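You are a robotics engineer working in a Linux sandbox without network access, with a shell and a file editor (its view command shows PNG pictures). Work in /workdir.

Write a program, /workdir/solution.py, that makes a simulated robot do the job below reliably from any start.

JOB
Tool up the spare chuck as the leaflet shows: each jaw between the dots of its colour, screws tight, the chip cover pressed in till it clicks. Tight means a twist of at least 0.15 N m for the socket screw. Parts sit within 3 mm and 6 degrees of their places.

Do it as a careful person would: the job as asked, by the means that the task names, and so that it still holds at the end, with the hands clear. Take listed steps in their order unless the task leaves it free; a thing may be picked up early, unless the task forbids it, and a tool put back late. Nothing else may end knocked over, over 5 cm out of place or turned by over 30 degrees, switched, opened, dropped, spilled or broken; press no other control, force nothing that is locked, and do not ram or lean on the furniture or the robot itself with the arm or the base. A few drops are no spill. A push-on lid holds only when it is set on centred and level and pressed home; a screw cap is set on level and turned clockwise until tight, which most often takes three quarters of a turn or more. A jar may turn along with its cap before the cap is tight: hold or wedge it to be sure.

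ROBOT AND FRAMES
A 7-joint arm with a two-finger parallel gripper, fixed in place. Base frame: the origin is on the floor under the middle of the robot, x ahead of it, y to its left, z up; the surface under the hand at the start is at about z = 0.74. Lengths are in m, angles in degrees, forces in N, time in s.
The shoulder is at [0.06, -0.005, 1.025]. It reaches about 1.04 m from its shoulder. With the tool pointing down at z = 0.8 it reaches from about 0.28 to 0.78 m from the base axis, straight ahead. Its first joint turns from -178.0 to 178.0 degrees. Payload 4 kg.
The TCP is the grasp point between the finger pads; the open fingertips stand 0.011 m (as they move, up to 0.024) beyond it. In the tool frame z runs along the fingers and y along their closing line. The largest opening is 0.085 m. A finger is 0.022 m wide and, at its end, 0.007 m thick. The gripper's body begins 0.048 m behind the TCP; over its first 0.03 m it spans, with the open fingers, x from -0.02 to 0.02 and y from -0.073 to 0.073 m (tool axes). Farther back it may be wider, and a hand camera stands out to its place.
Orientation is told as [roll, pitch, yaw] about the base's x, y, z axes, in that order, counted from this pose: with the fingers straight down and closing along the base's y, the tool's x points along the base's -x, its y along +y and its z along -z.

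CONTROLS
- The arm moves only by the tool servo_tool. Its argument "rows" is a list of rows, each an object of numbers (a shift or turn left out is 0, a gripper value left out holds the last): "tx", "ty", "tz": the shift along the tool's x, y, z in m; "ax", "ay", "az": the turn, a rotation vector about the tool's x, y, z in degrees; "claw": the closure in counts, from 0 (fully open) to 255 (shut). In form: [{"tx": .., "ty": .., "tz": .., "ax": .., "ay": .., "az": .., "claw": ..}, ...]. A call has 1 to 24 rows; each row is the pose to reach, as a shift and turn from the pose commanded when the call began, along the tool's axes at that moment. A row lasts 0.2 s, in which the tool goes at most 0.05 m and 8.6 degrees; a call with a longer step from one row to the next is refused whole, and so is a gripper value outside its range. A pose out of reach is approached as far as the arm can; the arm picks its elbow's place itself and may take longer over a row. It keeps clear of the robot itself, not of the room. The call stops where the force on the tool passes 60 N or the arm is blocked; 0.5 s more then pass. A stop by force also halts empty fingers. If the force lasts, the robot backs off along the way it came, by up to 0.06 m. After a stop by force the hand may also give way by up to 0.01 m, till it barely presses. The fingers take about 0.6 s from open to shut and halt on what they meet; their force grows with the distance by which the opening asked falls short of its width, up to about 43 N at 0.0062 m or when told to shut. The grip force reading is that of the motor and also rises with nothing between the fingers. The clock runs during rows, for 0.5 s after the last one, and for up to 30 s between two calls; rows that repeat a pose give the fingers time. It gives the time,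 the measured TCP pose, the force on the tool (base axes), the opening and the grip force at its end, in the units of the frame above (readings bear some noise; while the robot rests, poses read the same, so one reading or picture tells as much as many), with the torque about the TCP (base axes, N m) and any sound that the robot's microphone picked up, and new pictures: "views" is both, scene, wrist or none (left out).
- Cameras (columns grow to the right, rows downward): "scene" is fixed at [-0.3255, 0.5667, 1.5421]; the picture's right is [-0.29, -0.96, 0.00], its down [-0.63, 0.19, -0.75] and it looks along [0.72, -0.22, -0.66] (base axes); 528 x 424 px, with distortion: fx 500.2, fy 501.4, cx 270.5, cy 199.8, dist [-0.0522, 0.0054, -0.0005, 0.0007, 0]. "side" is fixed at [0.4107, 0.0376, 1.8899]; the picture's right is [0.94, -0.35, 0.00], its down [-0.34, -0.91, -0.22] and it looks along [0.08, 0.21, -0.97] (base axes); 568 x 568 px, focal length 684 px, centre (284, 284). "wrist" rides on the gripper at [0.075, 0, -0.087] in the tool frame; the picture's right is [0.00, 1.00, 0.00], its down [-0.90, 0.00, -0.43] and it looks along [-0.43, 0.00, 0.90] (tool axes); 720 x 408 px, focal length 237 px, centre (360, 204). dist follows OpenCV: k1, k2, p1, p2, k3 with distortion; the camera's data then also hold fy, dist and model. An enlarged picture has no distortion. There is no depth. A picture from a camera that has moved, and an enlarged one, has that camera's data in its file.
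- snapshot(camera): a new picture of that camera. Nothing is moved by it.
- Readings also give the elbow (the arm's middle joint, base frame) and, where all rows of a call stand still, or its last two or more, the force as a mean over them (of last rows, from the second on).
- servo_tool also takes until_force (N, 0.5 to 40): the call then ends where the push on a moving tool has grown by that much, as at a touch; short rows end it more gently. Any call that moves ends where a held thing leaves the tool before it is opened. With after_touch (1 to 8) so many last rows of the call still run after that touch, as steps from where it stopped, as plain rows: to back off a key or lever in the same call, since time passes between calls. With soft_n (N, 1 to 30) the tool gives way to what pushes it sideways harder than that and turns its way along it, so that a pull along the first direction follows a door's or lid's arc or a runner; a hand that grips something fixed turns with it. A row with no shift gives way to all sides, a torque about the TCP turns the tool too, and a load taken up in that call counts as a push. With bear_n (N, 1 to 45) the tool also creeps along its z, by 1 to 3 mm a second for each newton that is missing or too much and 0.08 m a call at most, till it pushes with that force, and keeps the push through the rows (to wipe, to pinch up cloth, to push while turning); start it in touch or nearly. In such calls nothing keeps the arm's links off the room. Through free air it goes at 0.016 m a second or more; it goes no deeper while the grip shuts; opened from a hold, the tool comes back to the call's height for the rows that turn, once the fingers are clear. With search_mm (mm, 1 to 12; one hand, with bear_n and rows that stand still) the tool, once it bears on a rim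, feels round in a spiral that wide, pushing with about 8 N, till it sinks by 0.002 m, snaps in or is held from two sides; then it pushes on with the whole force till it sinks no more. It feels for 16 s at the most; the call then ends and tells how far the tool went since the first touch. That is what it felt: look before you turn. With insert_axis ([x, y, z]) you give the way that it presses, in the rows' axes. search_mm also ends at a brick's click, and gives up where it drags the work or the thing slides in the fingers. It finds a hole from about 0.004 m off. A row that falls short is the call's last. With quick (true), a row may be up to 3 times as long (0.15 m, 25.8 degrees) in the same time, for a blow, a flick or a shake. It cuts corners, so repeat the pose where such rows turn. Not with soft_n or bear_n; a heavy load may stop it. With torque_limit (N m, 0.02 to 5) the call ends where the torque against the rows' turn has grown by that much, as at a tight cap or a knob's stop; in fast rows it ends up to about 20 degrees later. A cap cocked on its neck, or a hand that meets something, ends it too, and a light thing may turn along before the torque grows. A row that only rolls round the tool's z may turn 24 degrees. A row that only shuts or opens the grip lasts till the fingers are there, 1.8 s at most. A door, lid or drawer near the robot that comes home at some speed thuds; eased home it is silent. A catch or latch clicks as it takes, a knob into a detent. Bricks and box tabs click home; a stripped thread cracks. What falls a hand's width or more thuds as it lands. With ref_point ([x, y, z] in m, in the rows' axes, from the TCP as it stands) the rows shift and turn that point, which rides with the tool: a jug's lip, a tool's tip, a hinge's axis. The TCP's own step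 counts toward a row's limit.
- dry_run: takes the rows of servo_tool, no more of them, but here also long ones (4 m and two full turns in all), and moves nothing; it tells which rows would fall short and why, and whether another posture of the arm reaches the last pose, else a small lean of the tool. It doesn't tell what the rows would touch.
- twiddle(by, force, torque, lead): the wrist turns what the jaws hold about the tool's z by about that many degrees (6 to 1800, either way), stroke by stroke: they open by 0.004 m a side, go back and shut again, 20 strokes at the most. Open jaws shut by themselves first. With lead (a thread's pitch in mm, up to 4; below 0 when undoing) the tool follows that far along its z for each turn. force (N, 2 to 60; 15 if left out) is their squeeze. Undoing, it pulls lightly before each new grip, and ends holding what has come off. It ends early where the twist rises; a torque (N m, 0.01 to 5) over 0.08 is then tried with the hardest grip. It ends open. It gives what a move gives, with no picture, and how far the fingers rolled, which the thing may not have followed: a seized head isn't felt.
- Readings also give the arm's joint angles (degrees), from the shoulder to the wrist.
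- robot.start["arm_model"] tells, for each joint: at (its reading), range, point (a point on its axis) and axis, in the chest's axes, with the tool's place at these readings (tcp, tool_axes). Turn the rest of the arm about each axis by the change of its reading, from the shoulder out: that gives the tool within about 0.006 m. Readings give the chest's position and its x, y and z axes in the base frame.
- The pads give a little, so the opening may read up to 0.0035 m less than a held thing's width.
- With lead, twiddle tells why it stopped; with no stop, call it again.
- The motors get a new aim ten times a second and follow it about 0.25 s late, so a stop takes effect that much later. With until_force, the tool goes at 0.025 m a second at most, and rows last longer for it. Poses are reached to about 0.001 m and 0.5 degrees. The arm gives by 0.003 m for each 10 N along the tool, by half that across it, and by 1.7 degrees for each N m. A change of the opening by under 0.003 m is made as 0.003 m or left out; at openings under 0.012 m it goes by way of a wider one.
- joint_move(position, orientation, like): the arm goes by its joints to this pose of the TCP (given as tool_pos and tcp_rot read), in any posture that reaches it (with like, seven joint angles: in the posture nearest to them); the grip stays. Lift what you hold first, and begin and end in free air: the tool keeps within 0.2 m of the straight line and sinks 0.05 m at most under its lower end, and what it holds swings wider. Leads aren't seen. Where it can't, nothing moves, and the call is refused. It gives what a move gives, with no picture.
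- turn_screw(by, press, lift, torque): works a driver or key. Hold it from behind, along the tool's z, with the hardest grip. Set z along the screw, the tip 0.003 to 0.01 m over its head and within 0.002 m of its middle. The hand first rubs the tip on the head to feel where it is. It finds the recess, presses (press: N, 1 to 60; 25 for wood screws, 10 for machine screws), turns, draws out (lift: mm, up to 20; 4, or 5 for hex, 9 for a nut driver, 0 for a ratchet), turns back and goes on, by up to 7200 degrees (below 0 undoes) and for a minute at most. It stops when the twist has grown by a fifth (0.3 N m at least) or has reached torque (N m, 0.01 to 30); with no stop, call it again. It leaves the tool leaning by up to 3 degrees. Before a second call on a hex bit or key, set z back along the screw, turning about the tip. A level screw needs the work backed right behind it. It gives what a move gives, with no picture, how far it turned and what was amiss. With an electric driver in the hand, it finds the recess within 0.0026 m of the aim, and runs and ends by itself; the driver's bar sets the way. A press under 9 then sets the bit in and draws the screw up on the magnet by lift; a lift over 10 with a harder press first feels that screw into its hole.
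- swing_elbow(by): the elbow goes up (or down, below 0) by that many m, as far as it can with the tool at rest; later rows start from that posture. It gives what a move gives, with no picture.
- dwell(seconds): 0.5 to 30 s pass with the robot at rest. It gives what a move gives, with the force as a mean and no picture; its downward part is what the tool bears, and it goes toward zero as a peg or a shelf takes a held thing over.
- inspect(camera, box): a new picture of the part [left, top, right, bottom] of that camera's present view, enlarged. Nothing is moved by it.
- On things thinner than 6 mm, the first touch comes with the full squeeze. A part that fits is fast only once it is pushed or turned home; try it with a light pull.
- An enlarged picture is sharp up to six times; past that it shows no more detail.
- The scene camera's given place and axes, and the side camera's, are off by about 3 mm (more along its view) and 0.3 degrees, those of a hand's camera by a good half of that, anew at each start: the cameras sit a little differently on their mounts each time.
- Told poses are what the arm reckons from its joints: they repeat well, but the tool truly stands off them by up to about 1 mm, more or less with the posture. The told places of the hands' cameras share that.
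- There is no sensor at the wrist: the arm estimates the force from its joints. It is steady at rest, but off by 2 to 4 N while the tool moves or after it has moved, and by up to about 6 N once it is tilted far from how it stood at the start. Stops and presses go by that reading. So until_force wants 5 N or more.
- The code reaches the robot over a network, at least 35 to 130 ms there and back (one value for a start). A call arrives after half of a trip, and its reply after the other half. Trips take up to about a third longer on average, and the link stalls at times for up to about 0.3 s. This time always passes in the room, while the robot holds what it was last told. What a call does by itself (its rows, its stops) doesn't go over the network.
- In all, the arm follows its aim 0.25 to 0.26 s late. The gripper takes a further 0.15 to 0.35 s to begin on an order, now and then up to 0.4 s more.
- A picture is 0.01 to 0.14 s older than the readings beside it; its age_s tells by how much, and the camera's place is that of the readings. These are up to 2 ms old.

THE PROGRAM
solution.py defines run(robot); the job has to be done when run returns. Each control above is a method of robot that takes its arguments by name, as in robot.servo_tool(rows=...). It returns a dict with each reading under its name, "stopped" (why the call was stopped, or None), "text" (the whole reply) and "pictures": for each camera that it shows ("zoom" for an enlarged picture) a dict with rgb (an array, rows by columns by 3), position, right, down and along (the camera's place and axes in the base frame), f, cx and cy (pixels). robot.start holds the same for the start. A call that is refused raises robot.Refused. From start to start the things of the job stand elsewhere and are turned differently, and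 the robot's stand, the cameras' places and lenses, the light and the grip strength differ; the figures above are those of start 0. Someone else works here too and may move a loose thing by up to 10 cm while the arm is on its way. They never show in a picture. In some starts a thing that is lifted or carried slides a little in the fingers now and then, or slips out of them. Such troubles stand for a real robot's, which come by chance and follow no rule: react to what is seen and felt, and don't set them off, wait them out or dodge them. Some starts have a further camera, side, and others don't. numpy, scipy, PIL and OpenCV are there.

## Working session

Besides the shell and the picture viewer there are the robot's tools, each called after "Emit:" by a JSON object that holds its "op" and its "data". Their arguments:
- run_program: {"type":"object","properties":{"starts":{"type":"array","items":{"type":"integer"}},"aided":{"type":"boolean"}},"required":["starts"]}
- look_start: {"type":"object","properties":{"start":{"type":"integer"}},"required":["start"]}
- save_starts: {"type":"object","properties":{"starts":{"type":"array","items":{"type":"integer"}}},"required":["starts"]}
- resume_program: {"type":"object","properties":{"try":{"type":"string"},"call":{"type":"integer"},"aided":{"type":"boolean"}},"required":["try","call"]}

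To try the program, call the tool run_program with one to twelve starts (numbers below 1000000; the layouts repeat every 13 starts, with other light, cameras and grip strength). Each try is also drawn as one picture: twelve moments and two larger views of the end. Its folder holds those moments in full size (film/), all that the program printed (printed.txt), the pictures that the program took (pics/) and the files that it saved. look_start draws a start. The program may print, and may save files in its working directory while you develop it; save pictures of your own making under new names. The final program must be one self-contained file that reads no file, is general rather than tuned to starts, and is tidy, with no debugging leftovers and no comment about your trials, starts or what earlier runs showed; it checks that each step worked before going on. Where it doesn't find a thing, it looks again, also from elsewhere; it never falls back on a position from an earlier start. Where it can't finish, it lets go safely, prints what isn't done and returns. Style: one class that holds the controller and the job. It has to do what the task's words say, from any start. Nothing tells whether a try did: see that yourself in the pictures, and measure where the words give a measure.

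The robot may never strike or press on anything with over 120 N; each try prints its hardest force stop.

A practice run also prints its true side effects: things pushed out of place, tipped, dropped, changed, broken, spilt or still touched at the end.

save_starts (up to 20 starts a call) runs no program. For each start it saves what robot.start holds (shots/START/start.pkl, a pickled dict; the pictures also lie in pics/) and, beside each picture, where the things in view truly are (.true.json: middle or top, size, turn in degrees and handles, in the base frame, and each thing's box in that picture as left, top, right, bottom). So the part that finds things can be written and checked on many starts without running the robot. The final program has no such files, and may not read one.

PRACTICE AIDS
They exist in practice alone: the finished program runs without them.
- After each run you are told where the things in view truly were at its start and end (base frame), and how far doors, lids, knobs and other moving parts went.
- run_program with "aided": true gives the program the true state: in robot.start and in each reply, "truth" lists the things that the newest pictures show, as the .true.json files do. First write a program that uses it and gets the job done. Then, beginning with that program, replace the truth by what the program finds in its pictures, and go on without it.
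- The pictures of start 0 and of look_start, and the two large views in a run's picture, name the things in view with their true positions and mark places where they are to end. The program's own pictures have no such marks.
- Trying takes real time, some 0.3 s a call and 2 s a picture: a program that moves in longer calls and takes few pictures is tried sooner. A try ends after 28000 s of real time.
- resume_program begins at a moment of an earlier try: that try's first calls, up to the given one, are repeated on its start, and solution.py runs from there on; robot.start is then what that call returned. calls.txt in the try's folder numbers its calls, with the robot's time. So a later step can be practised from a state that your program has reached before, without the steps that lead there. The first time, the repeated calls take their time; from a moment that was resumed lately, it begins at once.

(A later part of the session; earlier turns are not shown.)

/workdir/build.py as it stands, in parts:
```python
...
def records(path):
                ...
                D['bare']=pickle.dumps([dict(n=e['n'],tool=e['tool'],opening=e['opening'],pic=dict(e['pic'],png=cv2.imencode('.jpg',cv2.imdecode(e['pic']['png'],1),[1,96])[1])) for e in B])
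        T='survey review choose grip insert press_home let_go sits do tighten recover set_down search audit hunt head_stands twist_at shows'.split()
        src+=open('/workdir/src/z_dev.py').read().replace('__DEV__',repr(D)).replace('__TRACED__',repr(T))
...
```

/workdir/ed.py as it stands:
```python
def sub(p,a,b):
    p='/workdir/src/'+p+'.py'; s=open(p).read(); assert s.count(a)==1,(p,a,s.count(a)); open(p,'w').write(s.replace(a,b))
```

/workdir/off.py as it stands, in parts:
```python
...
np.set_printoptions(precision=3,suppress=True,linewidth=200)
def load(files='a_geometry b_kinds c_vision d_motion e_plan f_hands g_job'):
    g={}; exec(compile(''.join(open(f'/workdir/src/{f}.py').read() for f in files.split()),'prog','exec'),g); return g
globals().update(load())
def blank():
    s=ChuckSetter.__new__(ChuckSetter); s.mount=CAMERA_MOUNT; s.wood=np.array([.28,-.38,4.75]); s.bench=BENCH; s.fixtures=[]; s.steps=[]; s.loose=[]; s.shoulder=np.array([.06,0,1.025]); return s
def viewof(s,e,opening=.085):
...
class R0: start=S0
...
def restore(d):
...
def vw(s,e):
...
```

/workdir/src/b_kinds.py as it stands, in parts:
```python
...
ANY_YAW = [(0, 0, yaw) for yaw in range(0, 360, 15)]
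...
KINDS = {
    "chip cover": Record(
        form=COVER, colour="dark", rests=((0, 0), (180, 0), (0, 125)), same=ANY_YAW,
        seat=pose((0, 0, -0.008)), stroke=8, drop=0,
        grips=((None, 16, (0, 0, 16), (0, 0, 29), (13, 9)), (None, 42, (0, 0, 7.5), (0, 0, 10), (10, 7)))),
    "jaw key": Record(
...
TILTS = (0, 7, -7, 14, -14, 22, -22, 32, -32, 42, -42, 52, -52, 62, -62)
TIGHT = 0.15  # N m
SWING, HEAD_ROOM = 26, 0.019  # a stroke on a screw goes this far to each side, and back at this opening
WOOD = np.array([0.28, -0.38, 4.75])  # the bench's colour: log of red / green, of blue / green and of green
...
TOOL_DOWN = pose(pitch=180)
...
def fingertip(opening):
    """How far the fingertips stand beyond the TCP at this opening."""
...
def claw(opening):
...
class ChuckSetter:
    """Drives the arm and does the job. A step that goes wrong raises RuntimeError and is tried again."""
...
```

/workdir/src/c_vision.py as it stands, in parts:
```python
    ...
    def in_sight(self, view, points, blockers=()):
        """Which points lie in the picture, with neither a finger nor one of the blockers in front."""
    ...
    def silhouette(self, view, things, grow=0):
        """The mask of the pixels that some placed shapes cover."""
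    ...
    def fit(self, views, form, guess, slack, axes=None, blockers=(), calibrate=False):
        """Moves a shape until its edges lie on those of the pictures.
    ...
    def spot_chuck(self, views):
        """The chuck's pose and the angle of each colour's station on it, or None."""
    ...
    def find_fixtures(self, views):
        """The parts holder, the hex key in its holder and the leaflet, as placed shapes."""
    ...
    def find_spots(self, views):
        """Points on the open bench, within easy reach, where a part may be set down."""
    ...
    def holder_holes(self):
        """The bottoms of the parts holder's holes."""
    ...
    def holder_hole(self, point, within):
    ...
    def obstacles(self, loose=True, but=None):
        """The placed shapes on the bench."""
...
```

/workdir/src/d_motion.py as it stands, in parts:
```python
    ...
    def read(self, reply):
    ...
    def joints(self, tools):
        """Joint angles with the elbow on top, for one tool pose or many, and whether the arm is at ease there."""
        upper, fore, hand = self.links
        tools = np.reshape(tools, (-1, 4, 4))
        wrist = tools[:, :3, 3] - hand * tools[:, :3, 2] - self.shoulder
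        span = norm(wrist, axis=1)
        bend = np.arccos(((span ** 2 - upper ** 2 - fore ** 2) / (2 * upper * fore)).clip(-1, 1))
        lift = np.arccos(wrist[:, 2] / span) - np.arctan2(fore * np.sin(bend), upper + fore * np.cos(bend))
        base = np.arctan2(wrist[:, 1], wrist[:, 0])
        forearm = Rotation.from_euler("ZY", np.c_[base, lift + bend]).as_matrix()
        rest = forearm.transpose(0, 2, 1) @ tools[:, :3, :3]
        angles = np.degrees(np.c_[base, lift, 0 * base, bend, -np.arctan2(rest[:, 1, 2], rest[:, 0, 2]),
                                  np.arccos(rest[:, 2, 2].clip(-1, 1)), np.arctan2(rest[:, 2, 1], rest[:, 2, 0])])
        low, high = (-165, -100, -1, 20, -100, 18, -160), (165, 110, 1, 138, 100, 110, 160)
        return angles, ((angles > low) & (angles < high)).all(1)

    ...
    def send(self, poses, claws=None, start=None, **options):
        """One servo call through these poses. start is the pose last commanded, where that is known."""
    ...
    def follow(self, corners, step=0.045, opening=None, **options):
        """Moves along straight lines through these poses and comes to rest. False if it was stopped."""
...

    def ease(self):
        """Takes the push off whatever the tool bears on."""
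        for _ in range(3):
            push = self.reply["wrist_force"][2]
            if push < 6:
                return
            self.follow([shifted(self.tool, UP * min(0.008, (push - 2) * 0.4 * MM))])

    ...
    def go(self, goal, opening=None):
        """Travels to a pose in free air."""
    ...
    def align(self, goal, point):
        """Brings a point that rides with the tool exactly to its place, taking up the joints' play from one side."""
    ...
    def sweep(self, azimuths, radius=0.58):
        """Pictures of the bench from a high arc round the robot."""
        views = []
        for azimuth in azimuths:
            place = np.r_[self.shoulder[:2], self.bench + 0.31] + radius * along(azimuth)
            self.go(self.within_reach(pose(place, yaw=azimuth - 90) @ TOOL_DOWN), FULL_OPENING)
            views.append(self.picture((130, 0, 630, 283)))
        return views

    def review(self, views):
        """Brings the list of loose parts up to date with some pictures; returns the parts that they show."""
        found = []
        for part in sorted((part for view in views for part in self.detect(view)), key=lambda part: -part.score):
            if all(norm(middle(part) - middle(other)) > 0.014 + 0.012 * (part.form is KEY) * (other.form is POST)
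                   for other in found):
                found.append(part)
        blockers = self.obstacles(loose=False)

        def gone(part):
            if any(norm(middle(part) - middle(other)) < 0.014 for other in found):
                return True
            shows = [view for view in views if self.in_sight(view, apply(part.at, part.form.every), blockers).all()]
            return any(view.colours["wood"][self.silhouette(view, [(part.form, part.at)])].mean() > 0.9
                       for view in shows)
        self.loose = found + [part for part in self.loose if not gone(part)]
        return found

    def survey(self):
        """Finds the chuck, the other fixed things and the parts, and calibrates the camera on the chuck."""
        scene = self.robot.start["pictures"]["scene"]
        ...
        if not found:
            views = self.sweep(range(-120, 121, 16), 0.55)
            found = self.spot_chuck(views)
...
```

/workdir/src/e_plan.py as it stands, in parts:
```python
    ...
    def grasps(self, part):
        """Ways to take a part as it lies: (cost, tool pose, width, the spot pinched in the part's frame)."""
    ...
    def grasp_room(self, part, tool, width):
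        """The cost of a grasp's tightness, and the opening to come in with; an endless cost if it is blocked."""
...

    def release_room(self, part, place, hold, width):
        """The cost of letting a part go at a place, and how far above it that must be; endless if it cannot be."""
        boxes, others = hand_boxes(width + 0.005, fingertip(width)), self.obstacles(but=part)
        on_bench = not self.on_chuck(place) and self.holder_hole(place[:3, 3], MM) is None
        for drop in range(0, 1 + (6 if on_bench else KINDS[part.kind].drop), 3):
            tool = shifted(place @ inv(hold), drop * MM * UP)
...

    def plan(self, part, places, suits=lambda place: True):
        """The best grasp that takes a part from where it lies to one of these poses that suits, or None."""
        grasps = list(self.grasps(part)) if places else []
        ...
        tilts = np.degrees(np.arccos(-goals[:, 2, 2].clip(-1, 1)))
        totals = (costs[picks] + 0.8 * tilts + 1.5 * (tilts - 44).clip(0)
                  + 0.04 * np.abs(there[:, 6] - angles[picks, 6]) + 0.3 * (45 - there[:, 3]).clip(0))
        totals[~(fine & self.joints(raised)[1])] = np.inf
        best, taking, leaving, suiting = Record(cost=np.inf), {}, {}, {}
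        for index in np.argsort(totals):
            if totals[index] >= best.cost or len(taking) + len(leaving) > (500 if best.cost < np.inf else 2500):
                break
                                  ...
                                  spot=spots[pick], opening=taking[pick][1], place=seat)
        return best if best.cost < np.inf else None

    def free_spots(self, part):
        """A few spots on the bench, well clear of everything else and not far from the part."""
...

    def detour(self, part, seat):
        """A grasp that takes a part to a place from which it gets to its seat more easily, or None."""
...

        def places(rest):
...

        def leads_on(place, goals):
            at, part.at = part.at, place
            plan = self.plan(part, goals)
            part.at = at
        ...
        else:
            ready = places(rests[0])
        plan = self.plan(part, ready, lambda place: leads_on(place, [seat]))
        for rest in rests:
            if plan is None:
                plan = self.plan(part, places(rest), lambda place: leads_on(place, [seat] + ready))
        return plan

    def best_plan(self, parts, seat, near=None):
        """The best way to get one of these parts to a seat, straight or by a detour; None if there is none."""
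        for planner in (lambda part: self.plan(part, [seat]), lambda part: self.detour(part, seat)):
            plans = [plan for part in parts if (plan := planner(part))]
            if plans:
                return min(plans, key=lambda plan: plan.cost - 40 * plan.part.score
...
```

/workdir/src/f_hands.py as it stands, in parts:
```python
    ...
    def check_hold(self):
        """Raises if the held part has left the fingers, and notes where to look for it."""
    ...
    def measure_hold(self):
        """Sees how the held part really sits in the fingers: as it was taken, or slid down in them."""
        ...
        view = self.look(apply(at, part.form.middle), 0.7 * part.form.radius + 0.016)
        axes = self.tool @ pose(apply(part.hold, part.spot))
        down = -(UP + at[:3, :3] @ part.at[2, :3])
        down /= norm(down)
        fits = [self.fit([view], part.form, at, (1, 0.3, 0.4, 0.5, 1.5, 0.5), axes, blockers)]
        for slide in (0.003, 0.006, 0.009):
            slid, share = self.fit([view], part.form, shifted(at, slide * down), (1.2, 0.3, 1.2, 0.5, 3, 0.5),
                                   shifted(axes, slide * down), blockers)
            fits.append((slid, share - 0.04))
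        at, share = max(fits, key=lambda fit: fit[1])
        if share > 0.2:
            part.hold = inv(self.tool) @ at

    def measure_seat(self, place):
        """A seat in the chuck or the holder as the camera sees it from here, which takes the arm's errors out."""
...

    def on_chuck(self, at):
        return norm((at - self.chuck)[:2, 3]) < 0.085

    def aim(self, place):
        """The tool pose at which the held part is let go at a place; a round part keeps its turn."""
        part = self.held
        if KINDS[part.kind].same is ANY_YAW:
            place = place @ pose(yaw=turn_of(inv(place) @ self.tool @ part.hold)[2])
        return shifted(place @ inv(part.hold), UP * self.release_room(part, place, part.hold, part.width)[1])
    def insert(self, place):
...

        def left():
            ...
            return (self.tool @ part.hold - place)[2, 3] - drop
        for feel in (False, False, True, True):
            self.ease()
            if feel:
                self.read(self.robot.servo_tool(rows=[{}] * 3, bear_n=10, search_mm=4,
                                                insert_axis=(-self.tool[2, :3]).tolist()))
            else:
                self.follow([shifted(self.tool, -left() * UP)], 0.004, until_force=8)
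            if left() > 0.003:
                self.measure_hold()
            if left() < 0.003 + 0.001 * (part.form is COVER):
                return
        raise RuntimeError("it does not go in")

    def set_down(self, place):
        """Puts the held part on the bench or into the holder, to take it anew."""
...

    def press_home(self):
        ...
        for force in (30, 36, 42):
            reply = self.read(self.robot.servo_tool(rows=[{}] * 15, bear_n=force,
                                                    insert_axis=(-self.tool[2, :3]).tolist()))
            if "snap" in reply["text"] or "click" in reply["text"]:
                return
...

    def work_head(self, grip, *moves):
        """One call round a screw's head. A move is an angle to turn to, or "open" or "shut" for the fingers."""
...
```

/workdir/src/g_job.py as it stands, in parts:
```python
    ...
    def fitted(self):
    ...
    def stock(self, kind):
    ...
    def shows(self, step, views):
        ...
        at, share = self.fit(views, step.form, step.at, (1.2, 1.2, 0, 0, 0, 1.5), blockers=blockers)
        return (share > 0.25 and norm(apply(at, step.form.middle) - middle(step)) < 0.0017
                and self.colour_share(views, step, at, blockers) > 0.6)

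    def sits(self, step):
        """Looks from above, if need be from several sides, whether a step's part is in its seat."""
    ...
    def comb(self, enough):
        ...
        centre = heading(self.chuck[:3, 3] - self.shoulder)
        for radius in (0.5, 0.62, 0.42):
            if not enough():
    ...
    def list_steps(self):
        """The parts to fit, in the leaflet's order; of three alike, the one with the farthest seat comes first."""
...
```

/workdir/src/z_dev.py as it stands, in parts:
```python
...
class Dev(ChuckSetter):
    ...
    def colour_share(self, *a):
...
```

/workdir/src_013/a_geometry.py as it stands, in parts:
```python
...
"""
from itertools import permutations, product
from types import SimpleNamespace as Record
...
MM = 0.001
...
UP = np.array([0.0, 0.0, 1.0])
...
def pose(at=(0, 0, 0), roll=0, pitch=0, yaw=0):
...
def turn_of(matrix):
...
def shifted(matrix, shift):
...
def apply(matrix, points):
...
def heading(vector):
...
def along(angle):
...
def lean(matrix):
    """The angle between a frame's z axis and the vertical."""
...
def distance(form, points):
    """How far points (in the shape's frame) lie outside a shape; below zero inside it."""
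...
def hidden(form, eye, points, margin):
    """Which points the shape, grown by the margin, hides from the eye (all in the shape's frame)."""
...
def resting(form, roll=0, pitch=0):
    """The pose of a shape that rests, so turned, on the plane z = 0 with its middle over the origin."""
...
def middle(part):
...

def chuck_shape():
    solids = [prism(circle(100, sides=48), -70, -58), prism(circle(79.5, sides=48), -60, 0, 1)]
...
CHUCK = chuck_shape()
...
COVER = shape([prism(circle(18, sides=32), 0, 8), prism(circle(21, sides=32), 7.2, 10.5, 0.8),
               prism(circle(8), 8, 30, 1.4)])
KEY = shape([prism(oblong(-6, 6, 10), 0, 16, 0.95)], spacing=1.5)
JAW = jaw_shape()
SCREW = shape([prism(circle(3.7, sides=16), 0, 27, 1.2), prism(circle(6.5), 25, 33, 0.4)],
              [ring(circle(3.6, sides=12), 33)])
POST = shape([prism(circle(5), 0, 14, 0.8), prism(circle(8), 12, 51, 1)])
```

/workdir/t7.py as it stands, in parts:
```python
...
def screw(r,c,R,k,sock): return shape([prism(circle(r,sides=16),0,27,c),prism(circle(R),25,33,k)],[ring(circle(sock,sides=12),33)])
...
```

```bash
cd /workdir && cat > w1.py <<'EOF'
from off import *
import glob
np.set_printoptions(precision=2,suppress=True,linewidth=200)
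for d in sorted(glob.glob('runs/017_start*')):
    W=[];who=[]
    for e in records(d+'/views.pkl'):
        W.append(e['state']['wood']); who.append(e['who'][-2:]+[e['n']])
        if e['n']>600: break
    W=np.array(W); print(d[-7:],'first',W[:7].mean(0),W[:7].std(0),'min',W.min(0),'max',W.max(0),who[np.argmin(W[:,0])])
EOF
OMP_NUM_THREADS=1 python3 w1.py
```

```text
_start0 first [ 0.25 -0.4   4.91] [0.01 0.01 0.04] min [ 0.24 -0.44  4.42] max [ 0.29 -0.34  4.97] ['fetch', 'look', 245]
start10 first [ 0.29 -0.36  4.79] [0.01 0.01 0.04] min [ 0.23 -0.41  4.28] max [ 0.31 -0.23  4.9 ] ['measure_hold', 'look', 126]
start11 first [ 0.27 -0.38  4.75] [0.01 0.02 0.07] min [ 0.22 -0.42  4.26] max [ 0.29 -0.3   4.88] ['sits', 'look', 494]
start12 first [ 0.27 -0.36  4.73] [0.01 0.01 0.06] min [ 0.25 -0.38  4.31] max [ 0.29 -0.31  4.84] ['sits', 'look', 515]
_start2 first [ 0.27 -0.39  4.74] [0.   0.01 0.07] min [ 0.22 -0.42  4.32] max [ 0.3  -0.3   4.88] ['measure_hold', 'look', 471]
_start3 first [ 0.27 -0.38  4.72] [0.01 0.01 0.05] min [ 0.25 -0.41  4.36] max [ 0.28 -0.32  4.83] ['grip', 'look', 224]
_start4 first [ 0.28 -0.41  4.7 ] [0.01 0.01 0.05] min [ 0.25 -0.45  4.32] max [ 0.31 -0.34  4.79] ['sits', 'look', 197]
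_start5 first [ 0.31 -0.37  4.85] [0.01 0.01 0.06] min [ 0.29 -0.41  4.29] max [ 0.34 -0.32  4.98] ['measure_hold', 'look', 495]
_start6 first [ 0.27 -0.38  4.7 ] [0.01 0.01 0.08] min [ 0.25 -0.4   4.38] max [ 0.29 -0.33  4.81] ['sits', 'look', 135]
_start7 first [ 0.32 -0.38  4.69] [0.   0.01 0.06] min [ 0.26 -0.41  3.93] max [ 0.33 -0.31  4.76] ['measure_hold', 'look', 518]
_start8 first [ 0.32 -0.41  4.77] [0.02 0.02 0.06] min [ 0.21 -0.45  3.26] max [ 0.34 -0.23  4.89] ['measure_hold', 'look', 253]
_start9 first [ 0.3  -0.42  4.76] [0.01 0.02 0.02] min [ 0.18 -0.47  3.4 ] max [ 0.33 -0.25  4.92] ['measure_hold', 'look', 183]
```

```bash
cd /workdir && cp -r src src_017 && cat > e1.py <<'EOF'
from ed import sub
sub('a_geometry','''def hidden(form, eye, points, margin):
    """Which points the shape, grown by the margin, hides from the eye (all in the shape's frame)."""
    result = np.zeros(len(points), bool)
    for faces in form.planes:
        start = faces[:, :3] @ eye + faces[:, 3] - margin
        rate = (points - eye) @ faces[:, :3].T
        when = -start / np.where(np.abs(rate) < 1e-12, 1e-12, rate)
        enter = np.where(rate < 0, when, 0).max(1)
        result |= enter < np.where(rate >= 0, when, 1).min(1).clip(max=1)
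    return result
''','''def free_way(form, eyes, points, margin=0.0):
    """The share of each line from eye to point that lies before the shape, grown by the margin (in its frame)."""
    share = np.ones(len(points))
    for faces in form.planes:
        start = eyes @ faces[:, :3].T + faces[:, 3] - margin
        rate = (points - eyes) @ faces[:, :3].T
        when = -start / np.where(np.abs(rate) < 1e-12, 1e-12, rate)
        enter, leave = np.where(rate < 0, when, 0).max(1), np.where(rate >= 0, when, 1).min(1)
        share = np.where(enter < np.minimum(leave, share), enter, share)
    return share


def upper_side(form, at):
    """Points spread over what is seen of a placed shape from straight above, short of its rim."""
    corners = apply(at, form.every)
    (x0, y0, low), (x1, y1, high) = corners.min(0), corners.max(0) + (0, 0, MM)
    tops = np.array(list(product(np.linspace(x0, x1, 18), np.linspace(y0, y1, 18), [high])))
    fall = (low - high) * UP
    share = free_way(form, apply(inv(at), tops), apply(inv(at), tops + fall), -0.8 * MM)
    return (tops + share[:, None] * fall)[share < 1] + 0.8 * MM * UP
''')
sub('c_vision','''seen[seen] = ~hidden(form, apply(back, eye), apply(back, points[seen]), 0.7 * MM)''','''seen[seen] = free_way(form, apply(back, eye), apply(back, points[seen]), 0.7 * MM) == 1''')
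sub('c_vision','''keep[keep] = ~hidden(form, eye, form.points[keep], -0.15 * MM)''','''keep[keep] = free_way(form, eye, form.points[keep], -0.15 * MM) == 1''')
sub('c_vision','''        points = apply(at, part.form.points + 0.2 * (part.form.middle - part.form.points))
        points = points[points[:, 2] > np.median(points[:, 2]) + MM]
        hits = [np.zeros(0)]
''','''        points, hits = upper_side(part.form, at), [np.zeros(0)]
''')
sub('c_vision','''        woody = (np.abs(sample[..., :2] - WOOD[:2]) < (0.14, 0.2)).all(2)
        if woody.mean() > 0.2:
            self.wood = np.median(sample[woody], axis=0)
        u, v, light = cv2.split((tone - self.wood).astype(np.float32))
''','''        woody = (np.abs(sample[..., :2] - self.wood[:2]) < (0.08, 0.11)).all(2)
        wood = np.median(sample[woody], axis=0) if woody.mean() > 0.2 else self.wood
        if self.chuck is None:
            self.wood = wood
        u, v, light = cv2.split((tone - wood).astype(np.float32))
''')
EOF
python3 e1.py; cat > sh2.py <<'EOF'
from off import *
import glob,collections
np.set_printoptions(precision=2,suppress=True,linewidth=200)
D=collections.defaultdict(list)
TN={'jaw key':'jaw key','screw':'socket screw','stop post':'stop post','chip cover':'chip cover'}
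for d in sorted(glob.glob('runs/017_start*'))[int(sys.argv[1])::2]:
    wood=None
    for e in records(d+'/views.pkl'):
        if wood is None and e['state']['chuck'] is not None: wood=e['state']['wood']
        if 'sits' in e['who'] and 'audit' not in e['who'] or 'measure_seat' in e['who']:
            s=restore(e['state']); s.wood=wood; v=vw(s,e)
            step=[x for x in s.steps if not x.done][0]
            blockers=[(CHUCK,s.chuck)]+[(o.form,o.at) for o in s.fitted() if o is not step]
            if s.held: 
                blockers.append((s.held.form,e['tool']@s.held.hold))
                if s.in_sight(v,upper_side(step.form,step.at),blockers).mean()<.5: continue
            at,share=s.fit([v],step.form,step.at,(1.2,1.2,0,0,0,1.5),blockers=blockers)
            col=s.colour_share([v],step,at,blockers)
            there=any(TN.get(step.kind,'jaw') in t['name'] and norm(np.array(t['centre'])-middle(step))<.003 for t in e['truth']) and not s.held
            D[step.kind if step.form is not JAW else 'jaw',there].append((share,col,norm(apply(at,step.form.middle)-middle(step))*1000,int(d.split('start')[1]),e['n']))
pickle.dump(dict(D),open(f'/tmp/sh{sys.argv[1]}.pkl','wb'))
EOF
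export OMP_NUM_THREADS=1; python3 sh2.py 0 & python3 sh2.py 1; wait; cat > sh3.py <<'EOF'
import pickle,numpy as np
np.set_printoptions(precision=2,suppress=True,linewidth=200)
A,B=[pickle.load(open(f'/tmp/sh{i}.pkl','rb')) for i in (0,1)]
for k in sorted(set(A)|set(B)):
    v=np.array(A.get(k,[])+B.get(k,[])); print(k,len(v),'share',np.percentile(v[:,0],[0,10,50,90,100]),'col',np.percentile(v[:,1],[0,10,50,90,100]),'mm',np.percentile(v[:,2],[0,50,90,100]))
    sc=v[:,0]+.5*v[:,1]; o=np.argsort(sc if k[1] else -sc)[:3]; print('     ',[tuple(np.round(x,2).tolist()) for x in v[o]])
EOF
python3 sh3.py
```

```text
('chip cover', True) 12 share [0.59 0.59 0.63 0.7  0.72] col [1. 1. 1. 1. 1.] mm [0.06 0.17 0.41 0.44]
      [(0.59, 1.0, 0.12, 10.0, 54.0), (0.59, 1.0, 0.15, 4.0, 91.0), (0.6, 1.0, 0.24, 2.0, 55.0)]
('jaw', True) 36 share [0.3  0.39 0.56 0.69 0.73] col [0.98 0.99 0.99 1.   1.  ] mm [0.04 0.32 0.55 0.8 ]
      [(0.3, 0.99, 0.42, 4.0, 218.0), (0.33, 0.99, 0.75, 9.0, 153.0), (0.37, 0.98, 0.22, 4.0, 197.0)]
('jaw key', False) 5 share [0.19 0.24 0.42 0.44 0.45] col [0.   0.   0.16 0.47 0.67] mm [0.46 1.38 2.24 2.4 ]
      [(0.32, 0.67, 2.01, 5.0, 112.0), (0.42, 0.17, 0.63, 6.0, 108.0), (0.45, 0.0, 1.38, 8.0, 63.0)]
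('jaw key', True) 40 share [0.22 0.43 0.64 0.86 0.9 ] col [0.98 0.99 1.   1.   1.  ] mm [0.01 0.2  0.39 1.98]
      [(0.22, 1.0, 1.98, 11.0, 79.0), (0.28, 1.0, 0.3, 9.0, 113.0), (0.35, 1.0, 1.94, 11.0, 81.0)]
('screw', False) 18 share [0.02 0.05 0.1  0.23 0.25] col [0.   0.   0.   0.45 0.65] mm [0.05 0.89 2.14 2.56]
      [(0.23, 0.65, 1.27, 10.0, 547.0), (0.22, 0.64, 1.88, 10.0, 545.0), (0.11, 0.37, 2.06, 10.0, 549.0)]
('screw', True) 68 share [0.28 0.39 0.47 0.57 0.7 ] col [0.99 1.   1.   1.   1.  ] mm [0.01 0.22 0.39 0.56]
      [(0.28, 1.0, 0.1, 4.0, 695.0), (0.29, 1.0, 0.56, 9.0, 423.0), (0.35, 1.0, 0.19, 4.0, 465.0)]
('stop post', True) 41 share [0.37 0.47 0.62 0.76 0.82] col [0.98 1.   1.   1.   1.  ] mm [0.1  0.47 0.66 0.9 ]
      [(0.37, 1.0, 0.46, 6.0, 959.0), (0.39, 1.0, 0.66, 9.0, 483.0), (0.43, 1.0, 0.61, 6.0, 936.0)]
```

```bash
cd /workdir && cat > e2.py <<'EOF'
from ed import sub
sub('g_job','''        return (share > 0.25 and norm(apply(at, step.form.middle) - middle(step)) < 0.0017
                and self.colour_share(views, step, at, blockers) > 0.6)''','''        return (share > 0.2 and norm(apply(at, step.form.middle) - middle(step)) < 0.002
                and self.colour_share(views, step, at, blockers) > 0.8)''')
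sub('f_hands','''        axes = self.tool @ pose(apply(part.hold, part.spot))
        down = -(UP + at[:3, :3] @ part.at[2, :3])
        down /= norm(down)
        fits = [self.fit([view], part.form, at, (1, 0.3, 0.4, 0.5, 1.5, 0.5), axes, blockers)]
        for slide in (0.003, 0.006, 0.009):
            slid, share = self.fit([view], part.form, shifted(at, slide * down), (1.2, 0.3, 1.2, 0.5, 3, 0.5),
                                   shifted(axes, slide * down), blockers)
            fits.append((slid, share - 0.04))
        at, share = max(fits, key=lambda fit: fit[1])
''','''        x, _, z = -(UP + at[:3, :3] @ part.at[2, :3]) @ self.tool[:3, :3]  # the mean of down then and now
        axes, fits = self.tool @ pose(apply(part.hold, part.spot), pitch=heading((z, x))), []
        for slide, doubt in ((0, 0), (0.0025, 0.04), (0.005, 0.06)):
            shift = slide * axes[:3, 2]
            slid, share = self.fit([view], part.form, shifted(at, shift), (0.45, 0.3, 0.9, 0.5, 1.5, 0.5),
                                   shifted(axes, shift), blockers)
            fits.append((slid, share - doubt))
        at, share = max(fits, key=lambda fit: fit[1])
''')
sub('f_hands','''        for feel in (False, False, True, True):
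            self.ease()
            if feel:
                self.read(self.robot.servo_tool(rows=[{}] * 3, bear_n=10, search_mm=4,
                                                insert_axis=(-self.tool[2, :3]).tolist()))
            else:
                self.follow([shifted(self.tool, -left() * UP)], 0.004, until_force=8)
            if left() > 0.003:
                self.measure_hold()
            if left() < 0.003 + 0.001 * (part.form is COVER):
                return
        raise RuntimeError("it does not go in")
''','''
        def lower():
            self.ease()
            self.follow([shifted(self.tool, -left() * UP)], 0.004, until_force=8)

        def spiral():
            self.ease()
            self.read(self.robot.servo_tool(rows=[{}] * 3, bear_n=10, search_mm=4,
                                            insert_axis=(-self.tool[2, :3]).tolist()))

        def tap(offset):
            above = shifted(self.aim(place), (stroke - drop + 0.003) * UP)
            self.follow([shifted(self.tool, (above - self.tool)[2, 3] * UP)])
            self.align(shifted(above, offset), part.hold[:3, 3])
            lower()
        # The arm's own search goes by a force reading that is poor with the hand tilted: then it taps about.
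        taps = [partial(tap, radius * MM * along(turn + 25 * radius))
                for radius in (1.2, 2.4) for turn in (0, 180, 60, 240, 120, 300)]
        for attempt in [lower, lower] + ([spiral, spiral] if lean(self.tool) < 20 else taps):
            attempt()
            if left() > 0.003:
                self.measure_hold()
            if left() < KINDS[part.kind].short * MM:
                return
        raise RuntimeError("it does not go in")
''')
sub('a_geometry','from itertools','from functools import partial\nfrom itertools')
EOF
echo; sed -n '/def insert/,/def set_down/p' src/f_hands.py | head -5
```

```text
    def insert(self, place):
        """Brings the held part over its seat and slides it in, feeling for the hole if it catches."""
        part = self.held
        stroke = KINDS[part.kind].stroke * MM
        self.go(shifted(place @ inv(part.hold), (stroke + 0.018) * UP))
```

```bash
cd /workdir && python3 - <<'EOF'
s=open('e2.py').read(); exec(s[:s.index("sub('f_hands','''        for feel in")])
from ed import sub
t=open('src/f_hands.py').read()
a,b=t.index('    def insert(self, place):'),t.index('    def set_down(self, place):')
t=t[:a]+'''    def is_down(self, place, drop):
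        """Whether the held part has come down to where it may be let go."""
        part = self.held
        self.check_hold()
        if (self.tool @ part.hold - place)[2, 3] > drop + 0.003:
            self.measure_hold()
        slack = 0.004 if part.form is COVER else 0.003
        return (self.tool @ part.hold - place)[2, 3] < max(drop + slack, KINDS[part.kind].drop * MM)

    def lower(self, place, drop):
        """Lowers the held part till it is down or catches; true if it is down."""
        self.ease()
        self.follow([shifted(self.tool, ((place - self.tool @ self.held.hold)[2, 3] + drop) * UP)], 0.004, until_force=8)
        return self.is_down(place, drop)

    def insert(self, place):
        """Brings the held part over its seat and slides it in, feeling for the hole if it catches."""
        part = self.held
        stroke = KINDS[part.kind].stroke * MM
        self.go(shifted(place @ inv(part.hold), (stroke + 0.018) * UP))
        self.measure_hold()
        place = self.measure_seat(place)
        goal = self.aim(place)
        drop = (goal @ part.hold - place)[2, 3]
        above, tip = shifted(goal, (stroke - drop + 0.003) * UP), part.hold[:3, 3].copy()
        self.align(above, tip)
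        if self.lower(place, drop) or self.lower(place, drop):
            return
        if lean(self.tool) < 20:
            for _ in range(2):
                self.ease()
                self.bear(10, search_mm=4)
                if self.is_down(place, drop):
                    return
        else:  # the arm's own search goes by a force reading that is poor with the hand tilted
            for radius, turn in product((1.2, 2.4), (0, 180, 60, 240, 120, 300)):
                self.follow([shifted(self.tool, (above - self.tool)[2, 3] * UP)])
                self.align(shifted(above, radius * MM * along(turn + 25 * radius)), tip)
                if self.lower(place, drop):
                    return
        raise RuntimeError("it does not go in")

'''+t[b:]
a,b=t.index('    def work_head(self'),len(t)
t=t[:a]+'''    def work_head(self, grip, *moves, limit=None):
        """One call round a screw's head. A move is an angle to turn to, or "open" or "shut" for the fingers.

        With a limit the fingers turn slowly, and stop where the twist has grown by that much.
        """
        angles, claws = [], {}
        for move in moves:
            if move in ("open", "shut"):
                claws[len(angles)] = claw(HEAD_ROOM if move == "open" else 0)
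                angles.append(grip.angle)
            else:
                angles += list(np.linspace(grip.angle, move, int(abs(move - grip.angle) / (3 if limit else 20)) + 2)[1:])
                grip.angle = move
        poses = [grip.axis @ pose(yaw=angle) @ grip.hand for angle in angles]
        stopped = self.send(poses, claws, grip.last, **({"torque_limit": limit} if limit else {"quick": True}))["stopped"]
        grip.last = poses[-1]
        if stopped and "torque" not in stopped:
            raise RuntimeError("turning was stopped: " + stopped)
        if stopped:
            grip.last, grip.angle = self.tool, turn_of(inv(grip.axis) @ self.tool @ inv(grip.hand))[2]
        return self.reply

    def head_stands(self, grip):
        """Makes a stroke in short turns, and tells whether the head stood still and pried the fingers apart."""
        widths = [self.work_head(grip, "open", SWING, "shut")["opening"]]
        widths += [self.work_head(grip, angle)["opening"] for angle in np.linspace(SWING, -SWING, 5)[1:]]
        return max(widths - np.minimum.accumulate(widths)) > 0.4 * MM

    def takes_twist(self, grip):
        """Makes slow strokes until two of them have met more twist than a tight screw needs; false if they don't."""
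        met = 0
        for _ in range(6):
            self.work_head(grip, "open", SWING, "shut")
            met += bool(self.work_head(grip, -SWING, limit=1.25 * TIGHT)["stopped"])
            if met == 2:
                return True
        return False

    def tighten(self, screw):
        """Runs a screw down with the fingers, in short strokes beside the jaw's step, until it is tight."""
        axis = screw.station @ pose((0.066, 0, 0.0293 + fingertip(0.013)))
        hands = [pose((0.0045, 0, 0), yaw=yaw) @ TOOL_DOWN for yaw in (0, 180)]
        hand = min(hands, key=lambda hand: abs(self.joints(axis @ hand)[0][0, 6]))
        self.go(shifted(axis @ hand, 0.03 * UP), HEAD_ROOM + 0.002)
        self.align(shifted(axis @ hand, 0.016 * UP), inv(hand)[:3, 3])
        self.follow([shifted(self.tool, UP * (axis - self.tool)[2, 3])], 0.004, until_force=12)
        if (self.tool - axis)[2, 3] > 0.002:
            raise RuntimeError("the fingers do not get round the screw's head")
        grip, strokes = Record(axis=axis, hand=hand, angle=0, last=axis @ hand), ["open", SWING, "shut", -SWING] * 3
        while screw.strokes < 33 or not self.head_stands(grip):
            if screw.strokes > 70:
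                screw.strokes = 33
                raise RuntimeError("the screw turns without getting tight")
            self.work_head(grip, *strokes)
            screw.strokes += 3
        screw.at = screw.station @ pose((0.066, 0, 0.003))
        for _ in range(3):
            self.work_head(grip, *strokes)
            if self.takes_twist(grip):
                break
        else:
            raise RuntimeError("the screw does not take the twist")
        self.work_head(grip, "open", 0)
        self.follow([shifted(self.tool, 0.035 * UP)], 0.015)
        if not self.sits(screw):
            raise RuntimeError("the screw's head does not lie on the jaw")
'''
open('src/f_hands.py','w').write(t)
sub('f_hands','''            reply = self.read(self.robot.servo_tool(rows=[{}] * 15, bear_n=force,
                                                    insert_axis=(-self.tool[2, :3]).tolist()))
            if "snap" in reply["text"] or "click" in reply["text"]:''','''            heard = self.bear(force, 15)["text"]
            if "snap" in heard or "click" in heard:''')
sub('d_motion','''    def ease(self):''','''    def bear(self, force, rows=3, **options):
        """Pushes straight down with this force."""
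        down = (-self.tool[2, :3]).tolist()
        return self.read(self.robot.servo_tool(rows=[{}] * rows, bear_n=force, insert_axis=down, **options))

    def ease(self):''')
sub('d_motion','low, high = (-165, -100, -1, 20, -100, 18, -160), (165, 110,','low, high = (-102, -100, -1, 20, -100, 18, -160), (102, 110,')
sub('d_motion','''        for azimuth in azimuths:
            place =''','''        for azimuth in (azimuth for azimuth in azimuths if abs(azimuth) < 97):
            place =''')
sub('d_motion','range(-120, 121, 16), 0.55','range(-96, 97, 16), 0.55')
sub('d_motion','''            if all(norm(middle(part) - middle(other)) > 0.014 + 0.012 * (part.form is KEY) * (other.form is POST)
                   for other in found):
                found.append(part)
        blockers = self.obstacles(loose=False)

        def gone(part):
            if any(norm(middle(part) - middle(other)) < 0.014 for other in found):
                return True
            shows = [view for view in views if self.in_sight(view, apply(part.at, part.form.every), blockers).all()]
            return any(view.colours["wood"][self.silhouette(view, [(part.form, part.at)])].mean() > 0.9
                       for view in shows)
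''','''            if not any(clash(part, other) for other in found):
                found.append(part)
        blockers = self.obstacles(loose=False)

        def gone(part):
            shows = [view for view in views if self.in_sight(view, apply(part.at, part.form.every), blockers).all()]
            return any(clash(part, other) for other in found) or any(
                view.colours["wood"][self.silhouette(view, [(part.form, part.at)])].mean() > 0.85 for view in shows)
''')
sub('a_geometry','''def chuck_shape():''','''def clash(part, other):
    """Whether two supposed parts stand in each other's way, so that only one can be real."""
    apart = norm(middle(part) - middle(other))
    if apart < 0.012 + 0.014 * (part.form is KEY and other.form is POST):
        return True
    return apart < 0.07 and distance(other.form, apply(inv(other.at) @ part.at, part.form.points)).min() < -2 * MM


def chuck_shape():''')
sub('e_plan','''    def plan(self, part, places, suits=lambda place: True):
        """The best grasp that takes a part from where it lies to one of these poses that suits, or None."""''','''    def plan(self, part, places, limit, suits=lambda place: True):
        """The best grasp, under a limit of cost, that takes a part to one of these poses that suits, or None."""''')
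sub('e_plan','''        totals = (costs[picks] + 0.8 * tilts + 1.5 * (tilts - 44).clip(0)
                  + 0.04''','''        camera_low = (goals[:, 2, 0] < -0.3) & np.array([self.is_seat(seat) for seat in seats])[drops]
        totals = (costs[picks] + (0.8 + camera_low) * tilts + 1.5 * (tilts - 44).clip(0)
                  + 0.04''')
sub('e_plan','''Record(cost=np.inf), {}, {}, {}''','''Record(cost=limit), {}, {}, {}''')
sub('e_plan','''(500 if best.cost < np.inf else 2500)''','''(500 if best.cost < limit else 2500)''')
sub('e_plan','''return best if best.cost < np.inf else None''','''return best if best.cost < limit else None''')
sub('e_plan','''        on_bench = not self.on_chuck(place) and self.holder_hole(place[:3, 3], MM) is None
        for drop in range(0, 1 + (6 if on_bench else KINDS[part.kind].drop), 3):''','''        for drop in range(0, 1 + (KINDS[part.kind].drop if self.is_seat(place) else 6), 3):''')
sub('e_plan','''    def release_room(''','''    def on_chuck(self, at):
        return norm((at - self.chuck)[:2, 3]) < 0.085

    def is_seat(self, place):
        """Whether a place is one into which a part slides: on the chuck, or a hole of the holder."""
        return self.on_chuck(place) or self.holder_hole(place[:3, 3], MM) is not None

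    def release_room(''')
sub('f_hands','''    def on_chuck(self, at):
        return norm((at - self.chuck)[:2, 3]) < 0.085

''','')
sub('e_plan','''    def detour(self, part, seat):''','''    def detour(self, part, seat, limit):''')
sub('e_plan','''plan = self.plan(part, goals)''','''plan = self.plan(part, goals, limit - 20)''')
sub('e_plan','''plan = self.plan(part, ready, lambda''','''plan = self.plan(part, ready, limit + 60, lambda''')
sub('e_plan','''plan = self.plan(part, places(rest), lambda''','''plan = self.plan(part, places(rest), limit + 60, lambda''')
sub('e_plan','''        for planner in (lambda part: self.plan(part, [seat]), lambda part: self.detour(part, seat)):
            plans = [plan for part in parts if (plan := planner(part))]
''','''        for limit, straight in product((EASY, np.inf), (True, False)):
            plans = [self.plan(part, [seat], limit) if straight else self.detour(part, seat, limit) for part in parts]
            plans = [plan for plan in plans if plan]
''')
sub('b_kinds','TIGHT = 0.15','EASY = 140  # a grasp that costs more is taken only if there is no easy detour\nTIGHT = 0.15')
sub('g_job','''        for radius in (0.5, 0.62, 0.42):''','''        for radius in (0.5, 0.62, 0.43):''')
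EOF
sed -i 's/head_stands twist_at shows/head_stands takes_twist shows/' build.py
sed -i 's/^def blank():/def blank():/; s/s.fixtures=\[\]; s.steps=\[\]/s.chuck=None; s.fixtures=[]; s.steps=[]/' off.py
export OMP_NUM_THREADS=1; (python3 t10.py 101 102 103 104 105 106 > o1.txt 2>&1 &  python3 t10.py 107 108 109 110 111 112 > o2.txt 2>&1; wait); cat o1.txt o2.txt | cut -c1-190
```

```text
101 10 chuck [0.642 0.218] 13 parts 40 spots 5.2
   screw      [0.525 0.121 0.746] lean 83 cost  10 tilt  0/ 0 w 0.014 op 0.026 x 3.5 d 5.7 drop 0 cpu 0.8+0.0  DETOUR [0.42  0.195 0.744] lean 83
   screw      [0.42  0.211 0.746] lean 83 cost  93 tilt 42/40 w 0.014 op 0.026 x 4.8 d 2.4 drop 3 cpu 0.2+0.1  
102 11 chuck [0.536 0.324] 13 parts 31 spots 5.0
   jaw key    [0.422 0.302 0.748] lean  0 cost  75 tilt  7/ 7 w 0.012 op 0.024 x -4.8 d 2.7 drop 0 cpu 1.2+0.1  
   screw      [0.458 0.138 0.746] lean 83 cost  94 tilt 42/41 w 0.014 op 0.026 x 4.8 d 2.4 drop 3 cpu 0.2+0.1  
   stop post  [0.555 0.458 0.748] lean 89 cost   5 tilt  0/ 0 w 0.016 op 0.028 x -0.0 d 6.6 drop 0 cpu 0.5+0.0  DETOUR [0.332 0.352 0.748] lean 89
   stop post  [0.332 0.378 0.748] lean 89 cost 103 tilt 31/57 w 0.016 op 0.028 x 5.1 d 4.1 drop 0 cpu 0.1+0.1  
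103 12 chuck [0.609 0.184] 13 parts 41 spots 5.1
   screw      [0.751 0.082 0.746] lean 83 cost   9 tilt  0/ 0 w 0.014 op 0.026 x -0.0 d 5.7 drop 0 cpu 0.8+0.1  DETOUR [0.464 0.339 0.744] lean 83
   screw      [0.464 0.322 0.746] lean 83 cost 115 tilt 31/50 w 0.014 op 0.026 x 4.0 d 2.5 drop 3 cpu 0.3+0.1  
   stop post  [ 0.864 -0.164  0.765] lean  0 cost  30 tilt 21/21 w 0.016 op 0.028 x 0.7 d 12.7 drop 0 cpu 0.1+0.1  
104 0 chuck [0.501 0.36 ] 13 parts 33 spots 4.8
   yellow jaw [0.289 0.731 0.758] lean  0 cost  27 tilt 13/13 w 0.024 op 0.036 x 0.5 d 7.1 drop 0 cpu 0.2+0.0  DETOUR [0.105 0.612 0.74 ] lean 0
   screw      [0.394 0.215 0.746] lean 83 cost  92 tilt 42/41 w 0.014 op 0.026 x 4.8 d 2.4 drop 3 cpu 0.3+0.1  
   screw      [0.483 0.232 0.746] lean 83 cost  56 tilt 13/13 w 0.014 op 0.026 x -0.0 d 3.1 drop 0 cpu 0.9+0.1  DETOUR [0.385 0.518 0.744] lean 83
   screw      [0.373 0.53  0.746] lean 83 cost 117 tilt 31/51 w 0.014 op 0.026 x 4.0 d 2.5 drop 3 cpu 0.4+0.2  
105 1 chuck [ 0.51  -0.251] 12 parts 31 spots 6.9
   screw      [ 0.463 -0.385  0.746] lean 83 cost 118 tilt 31/50 w 0.014 op 0.026 x 4.0 d 2.5 drop 3 cpu 0.3+0.2  
   NO PLAN stop post [] 0.0
106 2 chuck [0.362 0.432] 13 parts 35 spots 5.6
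   jaw key    [0.407 0.533 0.748] lean  0 cost  31 tilt  0/ 0 w 0.020 op 0.032 x -6.2 d 4.2 drop 0 cpu 0.3+0.1  
   screw      [0.366 0.266 0.746] lean 83 cost 116 tilt 31/50 w 0.014 op 0.026 x 4.0 d 2.5 drop 3 cpu 0.4+0.2  
107 3 chuck [0.501 0.361] 13 parts 23 spots 5.7
   screw      [0.447 0.19  0.746] lean 83 cost  94 tilt 42/40 w 0.014 op 0.026 x 4.8 d 2.4 drop 3 cpu 0.2+0.1  
108 4 chuck [ 0.51  -0.197] 13 parts 35 spots 5.2
109 5 chuck [0.573 0.289] 13 parts 40 spots 4.9
   jaw key    [0.566 0.566 0.748] lean  0 cost  42 tilt 13/14 w 0.020 op 0.032 x -0.8 d 2.4 drop 0 cpu 0.2+0.1  
   screw      [0.589 0.082 0.746] lean 83 cost 123 tilt 21/60 w 0.014 op 0.026 x 0.6 d 2.0 drop 0 cpu 1.2+0.0  DETOUR [ 0.725 -0.021  0.746] lean 0
110 6 chuck [ 0.509 -0.201] 13 parts 33 spots 5.2
   screw      [ 0.417 -0.304  0.746] lean 83 cost 122 tilt 31/51 w 0.014 op 0.026 x 4.0 d 2.5 drop 3 cpu 0.2+0.2  
   stop post  [ 0.604 -0.615  0.765] lean  0 cost  34 tilt 21/22 w 0.016 op 0.028 x 0.7 d 12.7 drop 0 cpu 0.3+0.3  
   stop post  [ 0.602 -0.331  0.748] lean 89 cost  15 tilt  0/ 0 w 0.016 op 0.028 x 0.0 d 6.6 drop 0 cpu 1.0+0.2  DETOUR [ 0.296 -0.534  0.748] lean 89
   stop post  [ 0.314 -0.516  0.748] lean 89 cost 104 tilt 31/57 w 0.016 op 0.028 x 5.1 d 4.1 drop 0 cpu 0.1+0.1  
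111 7 chuck [0.644 0.218] 13 parts 37 spots 4.9
   NO PLAN screw [(array([0.514, 0.065, 0.746]), 83)] 2.7
   stop post  [0.87  0.182 0.765] lean  0 cost  30 tilt 21/21 w 0.016 op 0.028 x 0.7 d 12.7 drop 0 cpu 0.1+0.2  
112 8 chuck [ 0.658 -0.202] 13 parts 37 spots 4.6
   jaw key    [ 0.729 -0.109  0.748] lean  0 cost  34 tilt  0/ 0 w 0.020 op 0.032 x -6.2 d 4.2 drop 0 cpu 2.6+0.2  
   jaw key    [ 0.796 -0.147  0.748] lean  0 cost  58 tilt  6/ 6 w 0.012 op 0.024 x 3.9 d 2.6 drop 0 cpu 2.2+0.1  
   jaw key    [ 0.661 -0.092  0.748] lean  0 cost  90 tilt  7/ 7 w 0.020 op 0.026 x -8.1 d 3.7 drop 0 cpu 1.8+0.1  
   screw      [ 0.51  -0.353  0.746] lean 83 cost 122 tilt 21/60 w 0.014 op 0.026 x 0.6 d 2.0 drop 0 cpu 1.2+0.0  DETOUR [ 0.571 -0.402  0.746] lean 0
```

```bash
cd /workdir && python3 - <<'EOF'
t=open('src/e_plan.py').read()
a,b=t.index('    def detour(self'),t.index('    def best_plan(')
t=t[:a]+'''    def detour(self, part, seat, limit):
        """A grasp that takes a part to a place from which it gets to its seat more easily, or None."""
        traits, spots = KINDS[part.kind], self.free_spots(part)
        places = [pose(spot, yaw=yaw) @ resting(part.form, *rest) for rest in traits.rests for spot in spots
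                  for yaw in range(0, 1 if traits.same is ANY_YAW and rest[1] == 0 else 360, 45)]
        if part.form is SCREW:
            places += [pose(hole) for hole in self.holder_holes()
                       if all(norm((other.at[:3, 3] - hole)[:2]) > 0.03 for other in self.loose)]
        usual = resting(part.form, *traits.rests[0])[2, :3]
        halfway = [place for place in places if place[2, :3] @ usual > 0.99 or place[2, 2] > 0.99]

        def leads_on(place, goals):
            at, part.at = part.at, place
            plan = self.plan(part, goals, limit - 20)
            part.at = at
            return plan is not None
        return (self.plan(part, places, limit + 60, lambda place: leads_on(place, [seat]))
                or self.plan(part, places, limit + 60, lambda place: leads_on(place, halfway)))

'''+t[b:]
open('src/e_plan.py','w').write(t)
EOF
cat > p2.py <<'EOF'
from off import *
st=111
L=pickle.load(open(f'runs/007_start{st}/log.pkl','rb')); s=ChuckSetter(R0)
V=[viewof(s,e) for e in L if e['tag']=='survey']
s.chuck,s.stations=s.spot_chuck(V); s.fixtures=s.find_fixtures(V); s.review(V); s.spots=s.find_spots(V); s.list_steps()
for p in s.loose: print(p.kind,middle(p),round(lean(p.at)),round(heading(-p.at[:3,2])),round(p.score,2))
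s.tool=V[3].tool; s.reply=dict(s.reply); s.reply['joint angles']=s.joints(s.tool)[0][0]
s.loose=[p for p in s.loose if p.form is POST or p.form is SCREW and lean(p.at)>10]
for x in s.steps[:9]: x.placed=True
p=s.stock('screw')[0]
G=list(s.grasps(p)); print(len(G))
import collections
C=collections.Counter()
for c,t,w,sp in G:
    C[round(w*1000),round(lean(t)),bool(s.joints(t)[1][0]),s.grasp_room(p,t,w)[0]<np.inf]+=1
print(sorted(C.items()))
print(s.free_spots(p))
EOF
OMP_NUM_THREADS=1 python3 p2.py
```

```text
chip cover [0.56  0.439 0.755] 0 -180 1.64
jaw key [0.325 0.244 0.748] 0 -180 1.61
stop post [0.87  0.182 0.765] 0 -180 1.59
jaw key [0.408 0.411 0.748] 0 -180 1.58
yellow jaw [0.391 0.468 0.758] 0 -180 1.56
screw [0.514 0.065 0.746] 83 -121 1.55
blue jaw [0.48  0.344 0.758] 0 -180 1.54
red jaw [0.623 0.398 0.758] 0 -180 1.54
jaw key [0.502 0.494 0.748] 0 -180 1.53
stop post [0.569 0.067 0.765] 0 -180 1.49
stop post [0.596 0.007 0.765] 0 -180 1.44
screw [ 0.725 -0.128  0.762] 0 -180 1.43
screw [ 0.687 -0.09   0.762] 0 -180 1.33
256
[((7, 0, True, np.True_), 8), ((14, 0, True, False), 28), ((14, 7, True, False), 40), ((14, 14, True, False), 26), ((14, 22, True, False), 16), ((14, 22, True, np.True_), 2), ((14, 32, True, False), 8), ((14, 32, True, np.True_), 4), ((14, 42, False, True), 2), ((14, 42, True, False), 4), ((14, 42, True, np.True_), 2), ((14, 52, False, True), 1), ((14, 52, True, False), 3), ((14, 62, False, False), 2), ((14, 62, False, True), 1), ((14, 62, True, False), 1), ((33, 0, True, True), 20), ((33, 7, True, True), 36), ((33, 14, True, True), 20), ((33, 22, False, True), 6), ((33, 22, True, np.True_), 6), ((33, 32, False, True), 4), ((33, 32, True, False), 4), ((33, 42, False, True), 2), ((33, 42, True, False), 2), ((33, 52, False, False), 1), ((33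, 52, False, True), 1), ((33, 52, True, False), 2), ((33, 62, False, False), 3), ((33, 62, False, True), 1)]
[array([0.452, 0.144, 0.74 ]), array([0.4  , 0.241, 0.74 ]), array([0.387, 0.332, 0.74 ])]
```

```bash
cd /workdir && cat >> p2.py <<'EOF'
seat=s.steps[9].at; print(seat[:3,3])
for lim in (140,np.inf):
    t0=time.time(); pl=s.plan(p,[seat],lim); print(lim,pl and (pl.cost,lean(pl.tool)),time.time()-t0)
    t0=time.time(); pl=s.detour(p,seat,lim); print(lim,pl and (pl.cost,lean(pl.tool),pl.place[:3,3],lean(pl.place)),time.time()-t0)
at=p.at
for spot in s.free_spots(p):
    out=[]
    for yaw in range(0,360,45):
        p.at=pose(spot,yaw=yaw)@resting(SCREW,0,83); pl=s.plan(p,[seat],np.inf); out.append(pl and round(pl.cost))
    print(spot,out)
EOF
OMP_NUM_THREADS=1 python3 p2.py | tail -8;  OMP_NUM_THREADS=1 python3 t10.py 111
```

```text
[0.581 0.236 0.82 ]
140 None 0.09023904800415039
140 None 2.4635353088378906
inf None 0.11023211479187012
inf None 1.6654298305511475
[0.452 0.144 0.74 ] [None, None, 95, 95, None, None, 95, 146]
[0.4   0.241 0.74 ] [146, 117, 95, 95, None, None, 95, 95]
[0.387 0.332 0.74 ] [95, 117, 114, 95, 95, None, 117, 111]
111 7 chuck [0.644 0.218] 13 parts 37 spots 6.3
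   NO PLAN screw [(array([0.514, 0.065, 0.746]), 83)] 4.4
   stop post  [0.87  0.182 0.765] lean  0 cost  30 tilt 21/21 w 0.016 op 0.028 x 0.7 d 12.7 drop 0 cpu 0.1+0.1  
```

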